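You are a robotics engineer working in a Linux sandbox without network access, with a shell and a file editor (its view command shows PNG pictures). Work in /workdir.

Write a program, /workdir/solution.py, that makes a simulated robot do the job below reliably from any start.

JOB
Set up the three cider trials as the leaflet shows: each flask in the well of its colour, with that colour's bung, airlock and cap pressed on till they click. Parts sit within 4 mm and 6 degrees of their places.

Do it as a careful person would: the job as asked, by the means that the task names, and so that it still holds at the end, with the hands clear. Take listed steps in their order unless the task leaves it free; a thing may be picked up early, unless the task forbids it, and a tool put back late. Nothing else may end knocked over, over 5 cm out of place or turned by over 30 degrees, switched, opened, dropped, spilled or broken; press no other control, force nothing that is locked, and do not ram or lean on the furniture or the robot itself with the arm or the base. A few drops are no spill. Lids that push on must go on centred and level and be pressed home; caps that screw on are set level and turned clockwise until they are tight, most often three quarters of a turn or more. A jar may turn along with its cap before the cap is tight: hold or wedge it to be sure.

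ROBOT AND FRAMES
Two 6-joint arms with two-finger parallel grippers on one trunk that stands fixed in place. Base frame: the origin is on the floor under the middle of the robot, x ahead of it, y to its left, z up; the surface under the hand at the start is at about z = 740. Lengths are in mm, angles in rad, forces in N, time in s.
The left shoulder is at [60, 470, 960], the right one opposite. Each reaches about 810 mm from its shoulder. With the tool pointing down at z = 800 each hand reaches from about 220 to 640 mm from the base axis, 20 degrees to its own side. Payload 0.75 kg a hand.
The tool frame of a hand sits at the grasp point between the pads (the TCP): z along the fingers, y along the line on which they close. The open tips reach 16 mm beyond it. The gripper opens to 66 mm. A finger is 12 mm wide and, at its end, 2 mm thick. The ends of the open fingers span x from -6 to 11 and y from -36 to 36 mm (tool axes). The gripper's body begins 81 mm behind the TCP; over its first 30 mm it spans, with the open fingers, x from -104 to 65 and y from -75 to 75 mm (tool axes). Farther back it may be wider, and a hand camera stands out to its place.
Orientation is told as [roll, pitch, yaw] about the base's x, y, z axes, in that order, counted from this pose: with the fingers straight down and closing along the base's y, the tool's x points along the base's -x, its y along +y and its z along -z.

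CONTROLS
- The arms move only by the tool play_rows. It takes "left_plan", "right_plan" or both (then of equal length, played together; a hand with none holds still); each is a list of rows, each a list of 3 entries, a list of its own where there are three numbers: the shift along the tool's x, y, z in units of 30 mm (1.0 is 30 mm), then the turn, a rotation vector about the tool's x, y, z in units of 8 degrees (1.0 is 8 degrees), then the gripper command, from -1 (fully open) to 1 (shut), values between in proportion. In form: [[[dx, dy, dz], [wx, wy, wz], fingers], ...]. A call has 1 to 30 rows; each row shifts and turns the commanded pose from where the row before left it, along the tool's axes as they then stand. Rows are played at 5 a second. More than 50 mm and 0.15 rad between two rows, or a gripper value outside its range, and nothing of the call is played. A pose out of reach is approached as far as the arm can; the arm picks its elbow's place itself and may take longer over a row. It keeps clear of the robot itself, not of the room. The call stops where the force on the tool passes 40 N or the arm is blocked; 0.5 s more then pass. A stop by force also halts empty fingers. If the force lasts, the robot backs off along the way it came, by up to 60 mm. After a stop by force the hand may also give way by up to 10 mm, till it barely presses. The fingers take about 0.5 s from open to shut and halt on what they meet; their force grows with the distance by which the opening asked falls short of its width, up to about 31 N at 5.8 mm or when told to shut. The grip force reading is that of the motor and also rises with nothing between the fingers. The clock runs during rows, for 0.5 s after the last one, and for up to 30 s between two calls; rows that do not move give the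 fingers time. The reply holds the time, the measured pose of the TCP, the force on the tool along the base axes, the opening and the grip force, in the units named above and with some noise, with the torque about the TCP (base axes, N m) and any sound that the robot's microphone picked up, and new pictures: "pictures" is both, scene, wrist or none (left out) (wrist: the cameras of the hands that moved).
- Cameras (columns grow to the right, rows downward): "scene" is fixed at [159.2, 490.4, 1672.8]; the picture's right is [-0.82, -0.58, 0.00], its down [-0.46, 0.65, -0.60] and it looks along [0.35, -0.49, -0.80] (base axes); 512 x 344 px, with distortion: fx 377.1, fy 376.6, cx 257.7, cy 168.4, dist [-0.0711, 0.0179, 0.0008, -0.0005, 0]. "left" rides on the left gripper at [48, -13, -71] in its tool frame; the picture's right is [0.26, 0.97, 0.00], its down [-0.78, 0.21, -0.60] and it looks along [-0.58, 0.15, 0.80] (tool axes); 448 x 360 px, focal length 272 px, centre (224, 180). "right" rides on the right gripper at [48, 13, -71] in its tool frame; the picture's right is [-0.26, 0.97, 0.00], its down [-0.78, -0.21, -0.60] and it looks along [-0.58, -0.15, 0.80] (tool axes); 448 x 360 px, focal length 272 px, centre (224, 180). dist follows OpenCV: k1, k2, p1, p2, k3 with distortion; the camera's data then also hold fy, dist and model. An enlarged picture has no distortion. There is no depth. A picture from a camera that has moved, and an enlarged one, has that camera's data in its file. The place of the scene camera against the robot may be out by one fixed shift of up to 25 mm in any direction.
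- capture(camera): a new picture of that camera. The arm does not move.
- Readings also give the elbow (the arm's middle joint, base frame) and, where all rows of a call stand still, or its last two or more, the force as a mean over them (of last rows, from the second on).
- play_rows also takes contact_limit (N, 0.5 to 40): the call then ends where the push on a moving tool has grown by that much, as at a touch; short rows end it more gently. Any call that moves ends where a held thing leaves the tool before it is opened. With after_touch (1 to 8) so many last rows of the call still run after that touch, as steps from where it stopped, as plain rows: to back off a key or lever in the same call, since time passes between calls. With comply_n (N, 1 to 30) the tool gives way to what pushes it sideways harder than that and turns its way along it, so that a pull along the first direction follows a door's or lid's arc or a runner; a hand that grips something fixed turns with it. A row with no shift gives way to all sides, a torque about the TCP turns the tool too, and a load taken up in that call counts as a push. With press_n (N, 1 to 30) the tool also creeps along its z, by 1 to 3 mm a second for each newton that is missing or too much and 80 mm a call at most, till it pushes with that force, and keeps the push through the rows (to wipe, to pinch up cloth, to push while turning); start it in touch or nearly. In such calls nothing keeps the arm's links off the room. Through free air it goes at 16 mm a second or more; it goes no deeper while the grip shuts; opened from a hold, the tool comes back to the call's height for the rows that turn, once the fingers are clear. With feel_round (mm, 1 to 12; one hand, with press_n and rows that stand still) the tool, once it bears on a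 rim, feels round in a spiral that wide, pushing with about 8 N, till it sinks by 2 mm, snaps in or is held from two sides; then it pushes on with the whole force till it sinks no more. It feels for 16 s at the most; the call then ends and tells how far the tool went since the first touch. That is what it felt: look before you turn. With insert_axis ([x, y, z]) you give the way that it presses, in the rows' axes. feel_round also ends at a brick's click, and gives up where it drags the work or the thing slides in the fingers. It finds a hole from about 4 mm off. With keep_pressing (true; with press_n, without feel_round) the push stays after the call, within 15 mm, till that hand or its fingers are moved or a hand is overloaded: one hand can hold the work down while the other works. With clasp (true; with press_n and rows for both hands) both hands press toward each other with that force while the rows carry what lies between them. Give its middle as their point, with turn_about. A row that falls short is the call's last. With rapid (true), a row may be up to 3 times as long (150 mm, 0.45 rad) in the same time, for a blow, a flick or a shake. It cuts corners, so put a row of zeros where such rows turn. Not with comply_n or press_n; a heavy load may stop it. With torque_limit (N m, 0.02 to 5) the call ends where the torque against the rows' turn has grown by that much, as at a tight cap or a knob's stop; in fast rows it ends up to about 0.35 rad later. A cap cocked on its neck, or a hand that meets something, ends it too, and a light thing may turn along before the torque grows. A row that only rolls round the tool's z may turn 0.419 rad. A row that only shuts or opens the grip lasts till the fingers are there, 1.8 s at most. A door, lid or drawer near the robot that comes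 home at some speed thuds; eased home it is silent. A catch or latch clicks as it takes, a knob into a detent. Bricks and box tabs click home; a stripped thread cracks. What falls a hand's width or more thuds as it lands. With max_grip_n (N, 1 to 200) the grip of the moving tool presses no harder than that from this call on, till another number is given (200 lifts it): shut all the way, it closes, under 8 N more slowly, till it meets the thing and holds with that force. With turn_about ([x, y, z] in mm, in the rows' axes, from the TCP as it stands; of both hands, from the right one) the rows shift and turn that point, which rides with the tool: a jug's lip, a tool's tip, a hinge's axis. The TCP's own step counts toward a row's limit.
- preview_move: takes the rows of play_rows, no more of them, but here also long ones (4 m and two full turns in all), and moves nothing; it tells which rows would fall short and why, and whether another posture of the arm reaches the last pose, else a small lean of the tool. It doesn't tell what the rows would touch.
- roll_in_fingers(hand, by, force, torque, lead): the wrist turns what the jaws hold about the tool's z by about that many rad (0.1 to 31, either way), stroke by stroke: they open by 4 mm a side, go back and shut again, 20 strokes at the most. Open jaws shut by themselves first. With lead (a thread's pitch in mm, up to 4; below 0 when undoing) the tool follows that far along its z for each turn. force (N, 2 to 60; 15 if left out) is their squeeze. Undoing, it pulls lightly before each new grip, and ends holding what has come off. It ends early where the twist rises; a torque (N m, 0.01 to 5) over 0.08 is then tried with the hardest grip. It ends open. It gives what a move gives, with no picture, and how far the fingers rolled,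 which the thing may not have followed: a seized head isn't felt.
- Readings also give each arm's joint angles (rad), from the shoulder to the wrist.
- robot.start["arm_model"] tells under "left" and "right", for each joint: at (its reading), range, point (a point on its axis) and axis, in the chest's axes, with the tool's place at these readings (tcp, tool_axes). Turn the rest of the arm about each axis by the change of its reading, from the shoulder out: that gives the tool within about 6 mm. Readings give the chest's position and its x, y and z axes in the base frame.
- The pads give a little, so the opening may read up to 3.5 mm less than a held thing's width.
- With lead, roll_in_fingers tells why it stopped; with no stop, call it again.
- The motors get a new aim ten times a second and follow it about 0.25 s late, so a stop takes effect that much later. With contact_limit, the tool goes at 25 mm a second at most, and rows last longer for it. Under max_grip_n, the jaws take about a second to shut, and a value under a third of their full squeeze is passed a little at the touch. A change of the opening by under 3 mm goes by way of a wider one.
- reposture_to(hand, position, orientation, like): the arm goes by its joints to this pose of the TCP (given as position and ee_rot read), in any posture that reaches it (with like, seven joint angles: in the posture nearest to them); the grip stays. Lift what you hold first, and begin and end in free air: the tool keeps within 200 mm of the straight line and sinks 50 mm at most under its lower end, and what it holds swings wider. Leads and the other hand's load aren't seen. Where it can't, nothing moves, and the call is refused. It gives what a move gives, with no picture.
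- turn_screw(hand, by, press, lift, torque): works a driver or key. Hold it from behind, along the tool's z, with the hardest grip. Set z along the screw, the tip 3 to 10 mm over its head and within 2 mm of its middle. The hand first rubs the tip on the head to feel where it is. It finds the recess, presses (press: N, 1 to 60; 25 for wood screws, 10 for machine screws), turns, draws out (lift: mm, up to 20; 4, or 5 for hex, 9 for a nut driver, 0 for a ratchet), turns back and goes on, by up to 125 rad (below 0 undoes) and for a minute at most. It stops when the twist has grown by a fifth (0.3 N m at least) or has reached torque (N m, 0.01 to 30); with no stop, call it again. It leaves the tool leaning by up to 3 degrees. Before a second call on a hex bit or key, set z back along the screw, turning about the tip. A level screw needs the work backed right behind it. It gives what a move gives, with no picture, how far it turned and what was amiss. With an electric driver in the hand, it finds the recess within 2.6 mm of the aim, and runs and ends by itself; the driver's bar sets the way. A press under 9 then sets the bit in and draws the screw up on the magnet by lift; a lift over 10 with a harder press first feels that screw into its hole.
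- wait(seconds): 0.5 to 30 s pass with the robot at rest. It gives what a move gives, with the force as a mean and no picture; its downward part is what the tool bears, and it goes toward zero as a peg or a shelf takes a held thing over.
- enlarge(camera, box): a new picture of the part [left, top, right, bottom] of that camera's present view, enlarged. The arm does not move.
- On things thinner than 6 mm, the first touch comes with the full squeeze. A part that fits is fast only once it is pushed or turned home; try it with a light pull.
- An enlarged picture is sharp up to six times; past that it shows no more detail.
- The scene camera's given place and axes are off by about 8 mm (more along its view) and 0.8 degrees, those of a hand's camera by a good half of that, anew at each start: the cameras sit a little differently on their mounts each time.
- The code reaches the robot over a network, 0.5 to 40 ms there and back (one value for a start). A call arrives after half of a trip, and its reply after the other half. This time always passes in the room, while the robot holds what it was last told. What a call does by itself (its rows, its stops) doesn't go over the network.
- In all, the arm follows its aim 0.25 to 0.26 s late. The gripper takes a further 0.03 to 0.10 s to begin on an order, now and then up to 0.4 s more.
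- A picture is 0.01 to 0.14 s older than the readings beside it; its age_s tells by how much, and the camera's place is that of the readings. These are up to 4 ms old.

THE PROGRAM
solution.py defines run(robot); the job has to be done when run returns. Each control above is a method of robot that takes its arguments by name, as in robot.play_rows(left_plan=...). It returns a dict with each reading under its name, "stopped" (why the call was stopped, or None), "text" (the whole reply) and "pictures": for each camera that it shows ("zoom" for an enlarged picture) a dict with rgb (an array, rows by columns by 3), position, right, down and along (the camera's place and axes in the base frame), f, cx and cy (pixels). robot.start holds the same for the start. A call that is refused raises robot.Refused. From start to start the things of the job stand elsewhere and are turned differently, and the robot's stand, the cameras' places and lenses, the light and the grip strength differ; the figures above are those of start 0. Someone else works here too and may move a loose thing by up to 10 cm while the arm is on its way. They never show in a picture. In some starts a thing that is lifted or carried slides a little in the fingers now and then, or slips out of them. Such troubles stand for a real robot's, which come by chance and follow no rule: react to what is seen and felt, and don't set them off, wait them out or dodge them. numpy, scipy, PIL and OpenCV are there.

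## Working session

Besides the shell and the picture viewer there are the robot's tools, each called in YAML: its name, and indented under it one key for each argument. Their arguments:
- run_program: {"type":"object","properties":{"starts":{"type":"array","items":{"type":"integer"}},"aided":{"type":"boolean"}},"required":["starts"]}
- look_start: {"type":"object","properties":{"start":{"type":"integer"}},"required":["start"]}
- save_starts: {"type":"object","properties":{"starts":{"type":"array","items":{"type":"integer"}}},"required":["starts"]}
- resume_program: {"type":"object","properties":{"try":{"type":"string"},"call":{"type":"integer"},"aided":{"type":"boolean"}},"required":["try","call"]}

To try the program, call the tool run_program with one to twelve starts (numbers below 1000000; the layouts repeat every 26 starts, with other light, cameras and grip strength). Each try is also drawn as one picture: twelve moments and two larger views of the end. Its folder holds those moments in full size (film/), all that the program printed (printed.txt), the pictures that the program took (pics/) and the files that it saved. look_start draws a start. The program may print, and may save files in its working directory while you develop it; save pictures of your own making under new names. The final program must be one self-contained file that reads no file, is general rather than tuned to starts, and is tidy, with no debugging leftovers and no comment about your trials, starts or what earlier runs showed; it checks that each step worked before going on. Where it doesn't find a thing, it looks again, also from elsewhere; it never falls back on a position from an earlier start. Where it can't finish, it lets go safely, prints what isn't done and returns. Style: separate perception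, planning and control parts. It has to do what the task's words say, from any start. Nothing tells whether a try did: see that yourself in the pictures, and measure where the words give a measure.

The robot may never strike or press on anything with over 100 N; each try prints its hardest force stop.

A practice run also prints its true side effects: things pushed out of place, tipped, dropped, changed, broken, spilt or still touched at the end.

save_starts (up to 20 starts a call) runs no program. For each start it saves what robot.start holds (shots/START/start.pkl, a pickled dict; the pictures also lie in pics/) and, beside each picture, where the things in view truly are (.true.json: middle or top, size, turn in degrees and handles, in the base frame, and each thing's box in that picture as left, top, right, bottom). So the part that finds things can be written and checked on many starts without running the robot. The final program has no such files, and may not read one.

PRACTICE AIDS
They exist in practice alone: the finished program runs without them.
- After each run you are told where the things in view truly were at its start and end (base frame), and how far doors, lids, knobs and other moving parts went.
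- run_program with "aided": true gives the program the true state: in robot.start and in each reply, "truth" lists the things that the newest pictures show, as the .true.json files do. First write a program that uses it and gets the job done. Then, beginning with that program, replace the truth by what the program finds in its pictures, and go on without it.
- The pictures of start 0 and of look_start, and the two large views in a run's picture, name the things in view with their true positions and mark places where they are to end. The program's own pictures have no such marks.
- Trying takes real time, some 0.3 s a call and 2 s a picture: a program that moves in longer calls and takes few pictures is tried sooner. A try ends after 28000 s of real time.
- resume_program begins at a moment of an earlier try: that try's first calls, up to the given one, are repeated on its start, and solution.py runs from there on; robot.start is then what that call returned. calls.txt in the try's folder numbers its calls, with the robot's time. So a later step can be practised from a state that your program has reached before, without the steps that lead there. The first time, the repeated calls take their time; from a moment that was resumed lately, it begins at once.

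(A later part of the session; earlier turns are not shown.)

```bash
cd /workdir; cat src/f_skills.py; cat src/g_job.py
```

```text
class Skills:
    """What the hands can do: go somewhere, look, search, take a thing, set it down, press it home."""

    PUSHES = {"flask": (0, 0, 0, 7), "part": (0, 2, 4, 7, 10, 13, 16, 20, 24)}
    MOUTH_TOLERANCE = np.array([1.0, 1.0, 2.5])

    def __init__(self, robot):
        self.world = World(robot.start)
        self.robot = Robot(robot, self.world)
        self.planner = Planner(self.world)
        self.arms = self.robot.arms

    # ---- moving

    def go(self, hand, q):
        """Takes an arm to a posture on a free path; the other arm gives way if it must."""
        path = None if self.planner.in_the_way(hand, q) else self.planner.route(hand, q)
        if path is None:
            self.park(other(hand))
            path = self.planner.route(hand, q)
        self.travel(hand, path)

    def park(self, hand):
        """Takes an arm out of the way; if the other one bars that, the other one goes first."""
        parking = self.planner.parking(hand)
        if np.abs(self.arms[hand].q - parking).max() > 0.15:
            path = self.planner.route(hand, parking)
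            if path is None:
                self.travel(other(hand), self.planner.route(other(hand), self.planner.parking(other(hand))))
            self.travel(hand, path or self.planner.route(hand, parking))

    def travel(self, hand, path):
        if path is None:
            raise Setback(f"the {hand} hand has no free path")
        self.arms[hand].travel(path)

    # ---- looking

    def look_closely(self, hand, things, margin=9):
        """Takes a picture that is enlarged around the things; tells which of them were seen."""
        marks = np.vstack([transform(self.world.pose(thing), mark) for thing in things for mark in thing.shape.marks])
        window = self.planner.window(hand, (marks[:, None] + box(*[(-margin, margin)] * 3)).reshape(-1, 3))
        return self.world.observe(self.robot.picture(hand, window), things)

    def look_around(self, hand):
        """Takes a whole picture, and a closer one of each patch that may be a missing thing."""
        picture = self.robot.picture(hand)
        seen = self.world.observe(picture)
        for thing in [thing for thing in seen if not thing.place and thing.kind in STACK]:
            for hint in self.world.candidates(thing, picture)[:1]:
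                window = self.planner.window(hand, transform(hint.pose, thing.shape.skin * 1.5))
                if window and hint.match > 0.45:
                    seen.update(self.world.observe(self.robot.picture(hand, window), [thing]))
        return seen

    def survey(self):
        """Calibrates the cameras and finds the rack, the leaflet and the loose things."""
        for hand in HANDS:
            self.arms[hand].set_opening(FULL_OPENING)
            self.park(hand)
        search, pictures = Search(self.planner, list(self.world.things.values())), []
        for hand in HANDS:
            for _ in range(6):
                self.go(*search.next_view([hand]))
                pictures.append(self.robot.picture(hand))
            self.world.calibrate_camera([picture for picture in pictures if picture.hand == hand])
        wells = [self.world.things["well", colour] for colour in COLOURS]
        self.world.review(pictures * 2, wells)
        self.world.locate_leaflet(pictures)
        while not (self.world.leaflet and all(well.place for well in wells)) and (view := search.next_view(HANDS)):
            self.go(*view)
            pictures.append(self.robot.picture(view[0]))
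            self.world.observe(pictures[-1], wells)
            self.world.locate_leaflet(pictures)
        for well in self.world.known("well"):
            well.place = "stack"
        self.world.review(pictures)
        self.search(search)

    def search(self, search):
        """Looks from one new place after another till nothing is missing or nothing is left unseen."""
        while any(not thing.place for thing in search.chances) and (view := search.next_view(HANDS)):
            self.go(*view)
            self.look_around(view[0])

    def find(self, thing):
        """Searches for the thing if it is missing, and for any flask that could be knocked over."""
        missing = [t for t in self.world.things.values()
                   if not t.place and (t is thing or t.kind == "flask" and t.last_seen is not None)]
        if missing:
            self.search(Search(self.planner, missing))
        if not thing.place:
            raise Setback(f"the {thing} is nowhere to be seen")

    # ---- taking

    def approach(self, thing, plan):
        """Looks at the thing with the hand that is to take it, and plans anew from what it sees."""
        checked_by = None
        for _ in range(6):
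            self.find(thing)
            transfer = plan(thing)
            if not transfer or transfer.take.hand == checked_by:
                return transfer
            hand, q = transfer.take.hand, transfer.take.q
            if self.planner.in_the_way(hand, q):
                self.park(other(hand))
            view = dict(elevations=(25, 50), distance=230) if thing.kind == "flask" else dict(elevations=(45, 85))
            path = self.planner.path_to_view(hand, [thing], q, **view)
            if path:
                self.travel(hand, path)
                seen = self.look_around(hand)[thing]
                if thing.place and not (self.look_closely(hand, [thing])[thing] or seen):
                    self.world.lost(thing)
            checked_by = hand if thing.place else None
        raise Setback(f"the {thing} could not be made out")

    def take(self, thing, stance):
        """Comes down on the thing, grips it and lifts it."""
        hand, arm = stance.hand, self.arms[stance.hand]
        first = self.world.pose(thing)

        def above(height):
            return backed_out(self.world.pose(thing) @ inverse(first) @ stance.tool, height)

        arm.set_opening(stance.opening)
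        self.go(hand, arm.kinematics.solve(above(40)))
        self.make_sure_of(thing, hand, first)
        arm.slide(above(14))
        self.make_sure_of(thing, hand, first)
        arm.settle(TIP_CENTRE, transform(above(0), TIP_CENTRE), np.array([2.0, 2.0, 1.5]))
        arm.set_opening(0)
        width = arm.opening
        if not stance.grip.widths[0] - 5 < width < stance.grip.widths[1] + 2.5:
            arm.set_opening(stance.opening)
            raise Setback(f"the fingers shut to {width:.0f} mm and not on the {thing}")
        self.world.grasped(thing, hand, stance.grip.square)
        if thing.kind == "flask" and (nearer := self.planner.drawn_in(thing)) is not None:
            arm.slide(nearer)
        arm.rise(45)

    def make_sure_of(self, thing, hand, pose):
        """A last look at a thing that is about to be taken."""
        if self.world.share_in_sight(thing, hand) > 0.3:
            seen = self.world.observe(self.robot.picture(hand), [thing])[thing]
            if seen is False or norm(self.world.pose(thing)[:3, 3] - pose[:3, 3]) > 10:
                raise Setback(f"the {thing} is not where it was")

    # ---- bringing

    def tool_for(self, thing, pose, height=0.0):
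        """The tool's pose that puts a held thing's foot and axis that high over the pose, with the least turn."""
        now = self.world.pose(thing)
        goal = make_pose(pose[:3, 3] + UP * height, shortest_turn(now[:3, 2], pose[:3, 2]) @ now[:3, :3])
        return goal @ inverse(self.world.local_pose(thing))

    def over_seat(self, thing, height):
        return self.tool_for(thing, self.world.seat(thing), height)

    def carry(self, thing, stance, height):
        """Brings a held thing to that height over the stance, and sees how it lies in the fingers."""
        hand = stance.hand
        self.go(hand, self.arms[hand].kinematics.solve(shifted(stance.tool, UP * height)))
        self.world.may_have_slid(thing, 2, 3 * DEG)
        if thing.kind in PARTS and self.world.share_in_sight(thing, hand) > 0.3:
            self.sight_held(hand, [thing])

    def sight_held(self, hand, things):
        """Looks at a held thing, the first one given, and more widely if it has slid."""
        if self.look_closely(hand, things)[things[0]] is False:
            self.world.may_have_slid(things[0], 6, 10 * DEG)
            self.look_closely(hand, things, margin=25)

    def landmarks(self, thing):
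        """A held thing, and the part of its stack that shows best where it is to go."""
        support = self.world.support(thing)
        return [thing, self.world.support(support) if support.kind == "airlock" else support]

    def watch(self, thing):
        """Looks at a held thing and its stack from two sides with the other hand's camera."""
        watcher, pair, across = other(thing.place), self.landmarks(thing), None
        for _ in range(2):
            path = self.planner.path_to_view(watcher, pair, across=across, elevations=(10, 40), distance=250)
            if path is None:
                break
            self.travel(watcher, path)
            self.look_around(watcher)
            self.sight_held(watcher, pair)
            eye = self.arms[watcher].model.camera()[:3, 3]
            across = turn_z(azimuth_of(self.world.mark_centre(thing) - eye))[:, 0]

    def glance(self, thing):
        """One more look by the other hand's camera from where it is."""
        watcher = other(thing.place)
        if self.world.share_in_sight(thing, watcher) > 0.3:
            self.sight_held(watcher, self.landmarks(thing))

    def line_up(self, thing):
        """Brings a held thing's foot just over the mouth into which it is to go."""
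        arm, depth = self.arms[thing.place], SEAT_DEPTH[thing.kind]
        arm.slide(self.over_seat(thing, depth + 16))
        self.watch(thing)
        arm.slide(self.over_seat(thing, depth + 9))
        self.world.may_have_slid(thing, 0.5, 0.5 * DEG)
        self.glance(thing)
        arm.settle(self.foot(thing), self.world.seat(thing)[:3, 3] + (depth + 4.5) * UP, self.MOUTH_TOLERANCE)

    def foot(self, thing):
        return self.world.local_pose(thing)[:3, 3]

    def press(self, thing):
        """Lowers a lined-up thing into its seat and bears down, harder and harder; tells whether it is home."""
        arm, depth = self.arms[thing.place], SEAT_DEPTH[thing.kind]
        arm.nudge(self.foot(thing), (depth - 6) * UP - self.world.off_seat(thing), self.MOUTH_TOLERANCE)
        for push in self.PUSHES["flask" if thing.kind == "flask" else "part"]:
            height = self.world.off_seat(thing)[2]
            if thing.clicked or height > depth - 3.5 and push > 2:
                break
            arm.slide(self.over_seat(thing, max(height - 8, -1)), push)
        arm.relax()
        if thing.kind == "flask":
            self.world.may_have_slid(thing, 2, DEG)
            self.glance(thing)
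            return self.world.off_seat(thing)[2] < 4
        self.world.may_have_shifted(thing.colour)
        return thing.clicked

    def put_home(self, thing, stance):
        """Puts a held thing into its seat and lets go of it there."""
        depth = SEAT_DEPTH[thing.kind]
        self.carry(thing, stance, depth + 30)
        for _ in range(3):
            self.line_up(thing)
            if self.press(thing):
                return self.let_go(thing, "stack", stance.opening)
            self.arms[stance.hand].rise(depth + 16 - self.world.off_seat(thing)[2])
            self.world.may_have_slid(thing, 2, 3 * DEG)
        raise Setback(f"the {thing} does not go home")

    def set_down(self, thing, stance):
        """Leaves a held thing on the table."""
        arm = self.arms[stance.hand]
        self.carry(thing, stance, 40)
        arm.slide(self.tool_for(thing, stance.pose, 10))
        arm.slide(self.tool_for(thing, stance.pose, -2), push=1.5 + GRAVITY * thing.shape.mass)
        arm.relax()
        self.let_go(thing, "table", stance.opening)

    def let_go(self, thing, place, opening):
        arm = self.arms[thing.place]
        self.world.released(thing, place)
        arm.set_opening(opening)
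        arm.slide(backed_out(arm.model.tool(), 45))
        arm.set_opening(FULL_OPENING)
# ======================================================================================
# The job
# ======================================================================================

class Job:
    """The leaflet's steps: all flasks, then all bungs, all airlocks and all caps."""

    TRIES = 7

    def __init__(self, robot):
        self.skills = Skills(robot)
        self.world, self.planner = self.skills.world, self.skills.planner
        self.steps = [self.world.things[kind, colour] for kind in STACK for colour in COLOURS]
        self.reasons = {}

    def do(self):
        self.persist(self.skills.survey)
        parts = self.world.known(*PARTS)
        while part := self.planner.next_to_move(parts):
            parts.remove(part)
            self.persist(self.bring_forward, part)
        for thing in self.steps:
            if self.world.support(thing).place == "stack":
                self.persist(self.install, thing)

    def persist(self, action, *things):
        """Repeats an action till it goes through, or gives it up."""
        for _ in range(self.TRIES):
            try:
                return action(*things)
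            except Setback as setback:
                self.reasons.update(dict.fromkeys(things, str(setback)))
                for hand in HANDS:
                    with contextlib.suppress(Setback):
                        self.back_off(hand)

    def back_off(self, hand):
        """Lifts a hand that is close to anything, without pulling out what has clicked home."""
        arm, held = self.skills.arms[hand], self.world.held_by(hand)
        if held and held.clicked:
            arm.relax()
            self.skills.let_go(held, "stack", arm.opening + 2 * FINGER_GAP)
        if not self.planner.is_clear(hand):
            arm.rise(45)
        if not held and arm.opening < FULL_OPENING - 3:
            arm.set_opening(FULL_OPENING)

    def empty_hands(self):
        for thing in filter(None, map(self.world.held_by, HANDS)):
            stance = self.planner.put_away(thing)
            if not stance:
                raise Setback(f"there is no place to leave the {thing}")
            self.skills.set_down(thing, stance)

    def bring_forward(self, part):
        """Moves a part to a spot where it will be easy to take once the stacks stand."""
        if part.place not in HANDS:
            self.empty_hands()
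            if transfer := self.skills.approach(part, self.planner.pick_up):
                self.skills.take(part, transfer.take)
        self.empty_hands()

    def install(self, thing):
        """Takes a thing to its seat, by way of the table if it needs another hand or grip."""
        for _ in range(4):
            self.empty_hands()
            if thing.place == "stack":
                return
            transfer = self.skills.approach(thing, self.planner.next_transfer)
            if not transfer:
                break
            self.skills.take(thing, transfer.take)
            if transfer.bring:
                return self.skills.put_home(thing, transfer.bring)
        raise Setback(f"no hand can bring the {thing} to its place")

    def finish(self):
        """Takes the hands away and tells what is not done."""
        self.persist(self.empty_hands)
        for hand in HANDS:
            with contextlib.suppress(Setback):
                self.skills.park(hand)
        undone = [thing for thing in self.steps if thing.place != "stack"]
        for thing in undone:
            print(f"Not done: the {thing} is not in place; {self.reasons.get(thing, 'what it goes on is not there')}.")
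        if not undone:
            print("The three trials are set up.")


def run(robot):
    job = Job(robot)
    try:
        job.do()
    finally:
        job.finish()
```

```bash
cd /workdir; cat src/c_world.py
```

```text
class Filter:
    """An iterated Kalman filter over blocks of numbers."""

    def __init__(self):
        self.x, self.cov = np.zeros(0), np.zeros((0, 0))

    def add(self, spread):
        block = np.arange(len(self.x), len(self.x) + len(spread))
        self.x = np.pad(self.x, (0, len(spread)))
        self.cov = np.pad(self.cov, (0, len(spread)))
        self.fade(block, 0.0, spread)
        return block

    def fade(self, block, keep, spread):
        """Keeps that share of what is known of a block and lets the rest start anew."""
        self.x[block] *= keep
        self.cov[block] *= keep
        self.cov[:, block] *= keep
        self.cov[block, block] += (1 - keep ** 2) * np.square(spread)

    def slopes(self, function, active, x):
        value = function(x)
        columns = []
        for index in active:
            moved = x.copy()
            moved[index] += 1e-4
            columns.append((function(moved) - value) / 1e-4)
        return value, np.column_stack(columns)

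    def derive(self, block, function, active, spread):
        """Makes a block a function of the active numbers, plus fresh noise."""
        value, slopes = self.slopes(function, active, self.x)
        step = np.eye(len(self.x))
        step[block] = 0
        step[np.ix_(block, active)] = slopes
        self.x[block] = value
        self.cov = step @ self.cov @ step.T
        self.cov[block, block] += np.square(spread)

    def update(self, residuals, active, gate=np.inf):
        """Takes in whitened residuals unless they contradict what is known by more than the gate."""
        prior = self.cov[np.ix_(active, active)]
        weight = np.linalg.inv(prior)
        change, x = np.zeros(len(active)), self.x.copy()
        for _ in range(3):
            value, slopes = self.slopes(residuals, active, x)
            posterior = np.linalg.inv(weight + slopes.T @ slopes)
            change = posterior @ slopes.T @ (slopes @ change - value)
            x[active] = self.x[active] + change
        if change @ weight @ change > gate:
            return False
        gain = self.cov[:, active] @ weight
        self.x += gain @ change
        self.cov += gain @ (posterior - prior) @ gain.T
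        self.cov = (self.cov + self.cov.T) / 2
        return True


@dataclass
class ArmState:
    """What an arm's motors read, and the mass that it carries."""
    q: np.ndarray
    opening: float
    torques: np.ndarray


class ArmModel:
    """Where a hand and its camera truly are, given the readings and the filter's numbers."""

    DRIFT = np.array([1.3, 1.3, 1.3, 0.25 * DEG, 0.25 * DEG, 0.25 * DEG])

    def __init__(self, kinematics, lens, mount, estimate):
        self.kinematics, self.lens, self.nominal_mount, self.estimate = kinematics, lens, mount, estimate
        self.gains = np.ones(3)
        self.offsets = estimate.add(np.array([0.6, 0.6, 0.8, 2.5, 2.5, 2.5]) * DEG)
        self.flex = estimate.add([1e-5, 0.002, 0.002, 0.012, 0.012, 1e-5])
        self.drift = estimate.add(self.DRIFT)
        self.fingers = estimate.add([1.0, 1.0, 1.0])
        self.mounting = estimate.add([4, 4, 4, 0.4 * DEG, 0.4 * DEG, 0.4 * DEG])
        self.numbers = np.arange(self.offsets[0], self.mounting[-1] + 1)
        self.state = None

    def take(self, state):
        """Takes a new reading; the part of the error that no joint explains fades with travel."""
        if self.state is not None:
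            travel = np.abs(state.q - self.state.q).sum() / 1.2
            travel += np.abs(state.torques - self.state.torques).sum() / 8
            self.estimate.fade(self.drift, np.exp(-travel), self.DRIFT)
        self.state = state

    def tool(self, x=None):
        x, state = self.estimate.x if x is None else x, self.state
        pose = self.kinematics.forward(state.q + x[self.offsets] + x[self.flex] * state.torques)
        drift = x[self.drift]
        return make_pose(transform(pose, x[self.fingers]) + drift[:3], rotation(drift[3:]) @ pose[:3, :3])

    def mount(self, x=None):
        change = (self.estimate.x if x is None else x)[self.mounting]
        return make_pose(self.nominal_mount[:3, 3] + change[:3], rotation(change[3:]) @ self.nominal_mount[:3, :3])

    def camera(self, x=None):
        return self.tool(x) @ self.mount(x)

    def posture(self, tools):
        """True postures for the poses; NaN where the arm should not go."""
        q = self.kinematics.solve(tools)
        return np.where(self.kinematics.allows(q - self.estimate.x[self.offsets])[..., None], q, np.nan)

    def reading_for(self, tools, load):
        """The joint readings with which the hand will truly be at the poses."""
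        x = self.estimate.x
        axes = rotation(-x[self.drift][3:]) @ tools[..., :3, :3]
        q = self.kinematics.solve(make_pose(tools[..., :3, 3] - x[self.drift][:3] - axes @ x[self.fingers], axes))
        return q - x[self.offsets] - x[self.flex] * self.kinematics.gravity(q, load)


@dataclass(eq=False)
class Thing:
    """A thing of the job. Its place is None (unknown), "table", "stack" or the hand that holds it."""
    kind: str
    colour: str
    numbers: np.ndarray
    base: np.ndarray = None
    place: str = None
    last_seen: np.ndarray = None
    trust: int = 0
    clicked: bool = False

    @property
    def shape(self):
        return SHAPES[self.kind]

    @property
    def is_fast(self):
        return self.clicked and self.place == "stack"

    def __str__(self):
        return f"{self.colour} {self.kind}"


class World:
    """All that is known of the arms and the things, kept up to date from the pictures."""

    def __init__(self, start):
        self.estimate = Filter()
        self.arms = {}
        for hand in HANDS:
            kinematics = Kinematics(start["arm_model"][hand], np.array(start["chest position"]))
            data = start["pictures"][hand]
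            axes = Rotation.from_matrix(np.column_stack([data["right"], data["down"], data["along"]]))
            mount = inverse(read_pose(start, hand)) @ make_pose(data["position"], axes.as_matrix())
            self.arms[hand] = ArmModel(kinematics, Lens(data), mount, self.estimate)
        names = [(kind, colour) for kind in ("well",) + STACK for colour in COLOURS] + [("stand", "wood")]
        self.things = {name: Thing(*name, self.estimate.add(np.ones(5))) for name in names}
        self.leaflet = None

    # ---- where things are

    def known(self, *kinds):
        return [t for t in self.things.values() if t.place and (not kinds or t.kind in kinds)]

    def held_by(self, hand):
        return next((t for t in self.things.values() if t.place == hand), None)

    def load(self, hand):
        held = self.held_by(hand)
        return held.shape.mass if held else 0.0

    def carried_skin(self, hand):
        """Points on what a hand holds, in its tool frame."""
        held = self.held_by(hand)
        return transform(self.local_pose(held), held.shape.skin) if held else np.zeros((0, 3))

    def support(self, thing):
        """The thing on which this one is to sit."""
        return self.things[(("well",) + STACK)[STACK.index(thing.kind)], thing.colour]

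    def local_pose(self, thing, x=None):
        return nudged(thing.base, (self.estimate.x if x is None else x)[thing.numbers])

    def pose(self, thing, x=None):
        if thing.is_fast:
            return self.seat(thing, x)
        local = self.local_pose(thing, x)
        return self.arms[thing.place].tool(x) @ local if thing.place in HANDS else local

    def numbers(self, thing):
        """The filter's numbers on which the thing's pose depends."""
        if thing.is_fast:
            return self.numbers(self.support(thing))
        return np.union1d(thing.numbers, self.arms[thing.place].numbers) if thing.place in HANDS else thing.numbers

    def seat(self, thing, x=None):
        """The pose of the thing when it is home, on its support or where that is to be."""
        below = self.support(thing)
        under = self.pose(below, x) if below.kind == "well" or below.place == "stack" else self.seat(below, x)
        return make_pose(transform(under, UP * SEAT_HEIGHT[thing.kind]), under[:3, :3])

    def off_seat(self, thing):
        return self.pose(thing)[:3, 3] - self.seat(thing)[:3, 3]

    def mark_centre(self, thing):
        return transform(self.pose(thing), thing.shape.marks[-1].mean(axis=0))

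    def solids_of(self, thing, pose=None):
        pose = self.pose(thing) if pose is None else pose
        return [solid.at(pose) for solid in thing.shape.body]

    def rack(self):
        wells = [self.pose(well)[:3, 3] for well in self.known("well")]
        if len(wells) < 2:
            return []
        axes = turn_z(azimuth_of(wells[-1] - wells[-2]))
        sides = (-RACK_REACH, RACK_REACH)
        around = box(sides, sides, (-RACK_HEIGHT, -1.5)) @ axes.T
        return [Solid(np.vstack([well * [1, 1, 0] + (TABLE + RACK_HEIGHT) * UP + around for well in wells]))]

    def furniture(self):
        return self.rack() + ([self.leaflet] if self.leaflet else [])

    def ledges(self):
        """What a small part may rest on besides the table."""
        return self.rack() + [solid for stand in self.known("stand") for solid in self.solids_of(stand)]

    def floor_under(self, kind, pose):
        """The height of what a thing in that pose seems to rest on."""
        middle = transform(pose, UP * SHAPES[kind].height / 2)
        floors = [ledge.top for ledge in self.ledges() if kind in PARTS
                  and ledge.distance(np.array([[*middle[:2], ledge.top - 1]]))[0] < 8]
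        return min([TABLE] + floors, key=lambda floor: abs(floor + REST_HEIGHT[kind] - pose[2, 3]))

    def arm_solids(self, hand):
        arm = self.arms[hand]
        return (finger_solids(arm.tool(), arm.state.opening) + [solid.at(arm.tool()) for solid in HAND_BODY]
                + [arm.kinematics.forearm_solid(arm.state.q)])

    def scene_for(self, thing, hand):
        """What may hide the thing from a hand's camera, but for that hand's own fingers."""
        solids = self.arm_solids(other(hand)) + (self.furniture() if thing.kind != "well" else [])
        marks = []
        for neighbour in self.known():
            if neighbour is not thing:
                solids += self.solids_of(neighbour)
                if neighbour.colour == thing.colour and neighbour.kind not in ("well", "flask"):
                    marks += [transform(self.pose(neighbour), mark) for mark in neighbour.shape.marks]
        return Scene(solids, marks)

    def with_fingers(self, scene, hand, tool=None):
        arm = self.arms[hand]
        fingers = finger_solids(arm.tool() if tool is None else tool, arm.state.opening)
        return Scene(scene.solids + fingers, scene.same_colour)

    # ---- changes of place

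    def carry_over(self, thing, place, source, active, spread):
        """Gives the thing the source's pose, and an uncertainty that follows the source's."""
        base = source(self.estimate.x)

        def change(x):
            after = source(x)
            return np.concatenate([after[:3, 3] - base[:3, 3], rotation_vector(inverse(base) @ after)[:2]])

        self.estimate.derive(thing.numbers, change, active, spread)
        thing.place, thing.base = place, base

    def loosen(self, thing, changes):
        """Allows for independent changes of a thing's pose, one in each row."""
        self.estimate.cov[np.ix_(thing.numbers, thing.numbers)] += changes.T @ changes

    def may_have_slid(self, thing, shift, turn):
        """A held thing can slide along the pads and swing about the line between them."""
        swing = turn * np.append(np.cross([0, 1, 0], self.local_pose(thing)[:3, 3]), [0, 1])
        self.loosen(thing, np.vstack([np.diag([shift, 0, shift, 0, 0]), swing]))

    def may_have_shifted(self, colour):
        """A flask has some play in its well."""
        self.loosen(self.things["flask", colour], np.diag([1.0, 1.0, 0, 0.1 * DEG, 0.1 * DEG]))

    def grasped(self, thing, hand, square):
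        """The fingers have shut on the thing. A square grip centres it; any other may also have turned it."""
        arm = self.arms[hand]
        before = inverse(arm.tool()) @ self.pose(thing)
        spin = make_pose(axes=turn_z(np.arctan2(-before[1, 0], before[1, 1])))
        spread = [0.7, 10, 0.7, 0.3, 1.5 * DEG] if square else [3, 6, 3, 8 * DEG, 8 * DEG]
        self.carry_over(thing, hand, lambda x: inverse(arm.tool(x)) @ self.pose(thing, x) @ spin,
                        np.union1d(arm.numbers, thing.numbers), spread)
        if square:
            self.estimate.update(lambda x: self.local_pose(thing, x)[1, 2:] / [0.6 * DEG, 0.4], thing.numbers)

    def released(self, thing, place):
        """The thing has been let go of where the hand held it, on the table or on its stack."""
        pose = self.pose(thing)
        spin = make_pose(axes=turn_z(np.arctan2(-pose[2, 0], pose[2, 1]) if is_lying(pose) else 0.0))
        self.carry_over(thing, place, lambda x: self.pose(thing, x) @ spin, self.numbers(thing),
                        [2, 2, 3, 3 * DEG, 3 * DEG])
        thing.trust = 2
        if not thing.is_fast:
            height = TABLE + REST_HEIGHT[thing.kind] if place == "table" else self.seat(thing)[2, 3]
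            tipping = [2] if is_lying(pose) else [0, 1]
            self.estimate.update(lambda x: np.append(self.pose(thing, x)[2, tipping] / (0.2 * DEG),
                                                     (self.pose(thing, x)[2, 3] - height) / 0.6), thing.numbers)

    def heard_click(self):
        for part in filter(None, map(self.held_by, HANDS)):
            if part.kind in PARTS and norm(self.off_seat(part)) < SEAT_DEPTH[part.kind] + 5:
                part.clicked = True

    def lost(self, thing):
        thing.last_seen, thing.place, thing.clicked = self.pose(thing)[:3, 3], None, False
        thing.last_seen[2] = TABLE

    # ---- pictures

    @contextlib.contextmanager
    def looking_back(self):
        """Lets the arms be put where they were for earlier pictures, and brings them back after."""
        now = {hand: arm.state for hand, arm in self.arms.items()}
        yield
        self.recall(now)

    def recall(self, states):
        for hand, state in states.items():
            self.arms[hand].take(state)

    def review(self, pictures, things=None):
        with self.looking_back():
            for picture in pictures:
                self.recall(picture.states)
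                self.observe(picture, things)

    def calibrate_camera(self, pictures):
        """Finds a camera's colour cast, and its place on the hand from the fingers, which stay dark."""
        first, arm = pictures[0], self.arms[pictures[0].hand]
        arm.gains = white_balance([picture.rgb for picture in pictures])
        darkest = cv2.GaussianBlur(np.max([p.rgb for p in pictures], axis=(0, 3)) / np.float32(255), (0, 0), 0.6)
        before = self.estimate.x.copy(), self.estimate.cov.copy()
        for reach in (40, 30, 20, 12, 8, 5, 3, 2):
            points, normals, edges = finger_edges(darkest, first, arm.mount(), reach)
            self.estimate.x, self.estimate.cov = before[0].copy(), before[1].copy()
            self.estimate.update(
                lambda x: ((first.project(arm.mount(x), points) - edges) * normals).sum(axis=1) / (0.3 * reach),
                arm.mounting)

    def locate_leaflet(self, pictures):
        shots = []
        with self.looking_back():
            for picture in pictures:
                self.recall(picture.states)
                shots.append((picture, self.arms[picture.hand].camera()))
        self.leaflet = find_leaflet(triangulate(shots))

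    def fuse(self, thing, sighting, picture, gate):
        """Takes a sighting into the filter. An outline's errors are far from independent."""
        arm, count = self.arms[picture.hand], len(sighting.points)
        noise = np.hypot(0.5, 0.25 * sighting.scale) * np.sqrt(max(count / 12, 1))
        swelling = np.hypot(0.4, 0.25 * sighting.scale)
        common = 1 - 1 / np.sqrt(1 + count * (swelling / noise) ** 2)
        turn = self.pose(thing)[:3, :3].T @ sighting.pose[:3, :3]
        points = sighting.points @ (shortest_turn(turn[:, 2], UP) @ turn).T

        def residuals(x):
            pixels = picture.project(arm.camera(x), transform(self.pose(thing, x), points))
            off = ((pixels - sighting.edges) * sighting.normals).sum(axis=1)
            return (off - common * off.mean()) / noise

        return self.estimate.update(residuals, np.union1d(arm.numbers, self.numbers(thing)), gate)

    def spread_in(self, thing, picture):
        """How far the thing may be from where the picture's camera expects it."""
        arm, pose = self.arms[picture.hand], self.pose(thing)
        camera = arm.camera()

        def change(x):
            seen = camera @ inverse(arm.camera(x)) @ self.pose(thing, x)
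            return np.concatenate([seen[:3, 3] - pose[:3, 3], rotation_vector(inverse(pose) @ seen)[:2]])

        active = np.union1d(arm.numbers, self.numbers(thing))
        slopes = self.estimate.slopes(change, active, self.estimate.x)[1]
        return np.sqrt(np.diag(slopes @ self.estimate.cov[np.ix_(active, active)] @ slopes.T))

    def share_in_sight(self, thing, hand, tool=None, lens=None, scene=None):
        """How much of a thing's outline a hand's camera should see."""
        arm = self.arms[hand]
        camera = (arm.tool() if tool is None else tool) @ arm.mount()
        scene = self.with_fingers(scene or self.scene_for(thing, hand), hand, tool)
        return outline(thing.kind, self.pose(thing), lens or arm.lens, camera, scene)[2].mean()

    def track(self, thing, picture):
        """The thing's outline near where it should be, or None."""
        spread = 1.5 * self.spread_in(thing, picture) + [1, 1, 1, 0.01, 0.01]
        scene = self.with_fingers(self.scene_for(thing, picture.hand), picture.hand)
        sighting = fit_outline(thing.kind, thing.colour, self.pose(thing), spread, np.clip(2 * spread[:3].max(), 4, 20),
                               picture, self.arms[picture.hand].camera(), scene)
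        return sighting if sighting and sighting.match > LEAST_MATCH[thing.kind] and sighting.in_sight > 0.25 else None

    def fits_in(self, thing, pose):
        """Whether a thing could lie there without cutting into anything that is as sure to be there."""
        if thing.kind == "well":
            return on_table(pose[:3, 3])
        skin = transform(pose, thing.shape.skin)
        neighbours = self.known("flask") if thing.kind == "flask" else self.known()
        solids = self.furniture() + [solid for neighbour in neighbours if neighbour is not thing
                                     for solid in self.solids_of(neighbour)]
        return on_table(pose[:3, 3]) and all(solid.distance(skin).min() > -7 for solid in solids)

    def candidates(self, thing, picture):
        """Sightings, good or poor, of what may be the thing anywhere on the table; the best first."""
        arm = self.arms[picture.hand]
        camera, scene = arm.camera(), self.with_fingers(self.scene_for(thing, picture.hand), picture.hand)
        mask = picture.masks[thing.colour].copy()
        for mark in scene.same_colour + (
                [solid.corners for solid in self.rack()] if thing.kind == "stand" else []):
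            if np.all((mark - camera[:3, 3]) @ camera[:3, 2] > 20):
                corners = picture.project(camera, mark)
                cv2.fillConvexPoly(mask, corners[hull_order(corners)].astype(np.int32), 0)
        guesses = (template_guesses if thing.kind in ("well", "stand") else blob_guesses)(thing.kind, mask, picture, camera)
        for ledge in self.ledges() if thing.kind in PARTS else ():
            guesses += [guess for guess in blob_guesses(thing.kind, mask, picture, camera, ledge.top)
                        if self.floor_under(thing.kind, guess) == ledge.top]
        doubt = 3 if thing.kind == "well" else 1
        reach = {"flask": 20, "stand": 14, "airlock": 7}.get(thing.kind, 10)
        sightings = []
        for guess in guesses:
            spread = resting_spread(guess, 20, 4 * doubt, 1.5 * DEG * doubt)
            sighting = fit_outline(thing.kind, thing.colour, guess, spread, reach, picture, camera, scene)
            if not sighting or not self.fits_in(thing, sighting.pose):
                continue
            if thing.kind in ("bung", "cap") and top_has_hole(sighting, picture, camera) is (thing.kind == "cap"):
                continue
            if thing.kind == "flask" and not shows_foam(sighting, picture, camera):
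                continue
            sightings.append(sighting)
        return sorted(sightings, key=lambda sighting: -sighting.score)

    def discover(self, thing, sighting, picture):
        """Takes a thing as resting on the table where it was sighted."""
        if thing.place == "table" and angle_between(sighting.pose[:3, 2], self.pose(thing)[:3, 2]) < 0.3:
            if self.fuse(thing, sighting, picture, gate=25):
                return True
        floor = self.floor_under(thing.kind, sighting.pose)
        thing.place = "table"
        thing.base = resting_pose(thing.kind, sighting.pose[:3, 3], azimuth_of(sighting.pose[:3, 2]), floor)
        height, tilt = (1.0, 2 * DEG) if thing.kind == "airlock" or floor > TABLE else (0.4, 0.2 * DEG)
        if is_lying(thing.base) != is_lying(sighting.pose):
            thing.base, height = make_pose(sighting.pose[:3, 3]), 5.0
        self.estimate.fade(thing.numbers, 0.0, resting_spread(thing.base, 30, height, tilt))
        if not self.fuse(thing, sighting, picture, gate=40):
            self.lost(thing)
            return False
        thing.trust = 0
        for neighbour in self.known(*PARTS) if thing.kind == "flask" else ():
            if neighbour.place == "table" and not self.fits_in(neighbour, self.pose(neighbour)):
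                self.lost(neighbour)
        return True

    def observe(self, picture, things=None):
        """Updates what the picture shows; tells for each thing if it was seen, missing or out of sight (None)."""
        picture.sort_colours(self.arms[picture.hand].gains)
        things = list(self.things.values()) if things is None else things
        result, doubtful = dict.fromkeys(things), [thing for thing in things if not thing.place]
        for thing in [thing for thing in things if thing.place]:
            expected = self.share_in_sight(thing, picture.hand, lens=picture)
            if expected < 0.3:
                continue
            sighting = self.track(thing, picture)
            if sighting and self.fuse(thing, sighting, picture, gate=40):
                result[thing] = True
            elif expected > 0.6:
                result[thing] = False
                if thing.place == "table":
                    doubtful.append(thing)
        for thing in doubtful:
            found = next((sighting for sighting in self.candidates(thing, picture) if sighting.convincing), None)
            if found:
                result[thing] = self.discover(thing, found, picture)
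        for thing, seen in result.items():
            if seen is not None and thing.place:
                thing.trust = min(thing.trust + (1 if seen else -1), 3)
                if thing.trust <= 0 and thing.place == "table":
                    self.lost(thing)
        return result


def read_pose(reply, hand):
    axes = Rotation.from_euler("xyz", reply[f"{hand}_ee_rot"]).as_matrix() @ FINGERS_DOWN
    return make_pose(reply[f"{hand}_position"], axes)
```

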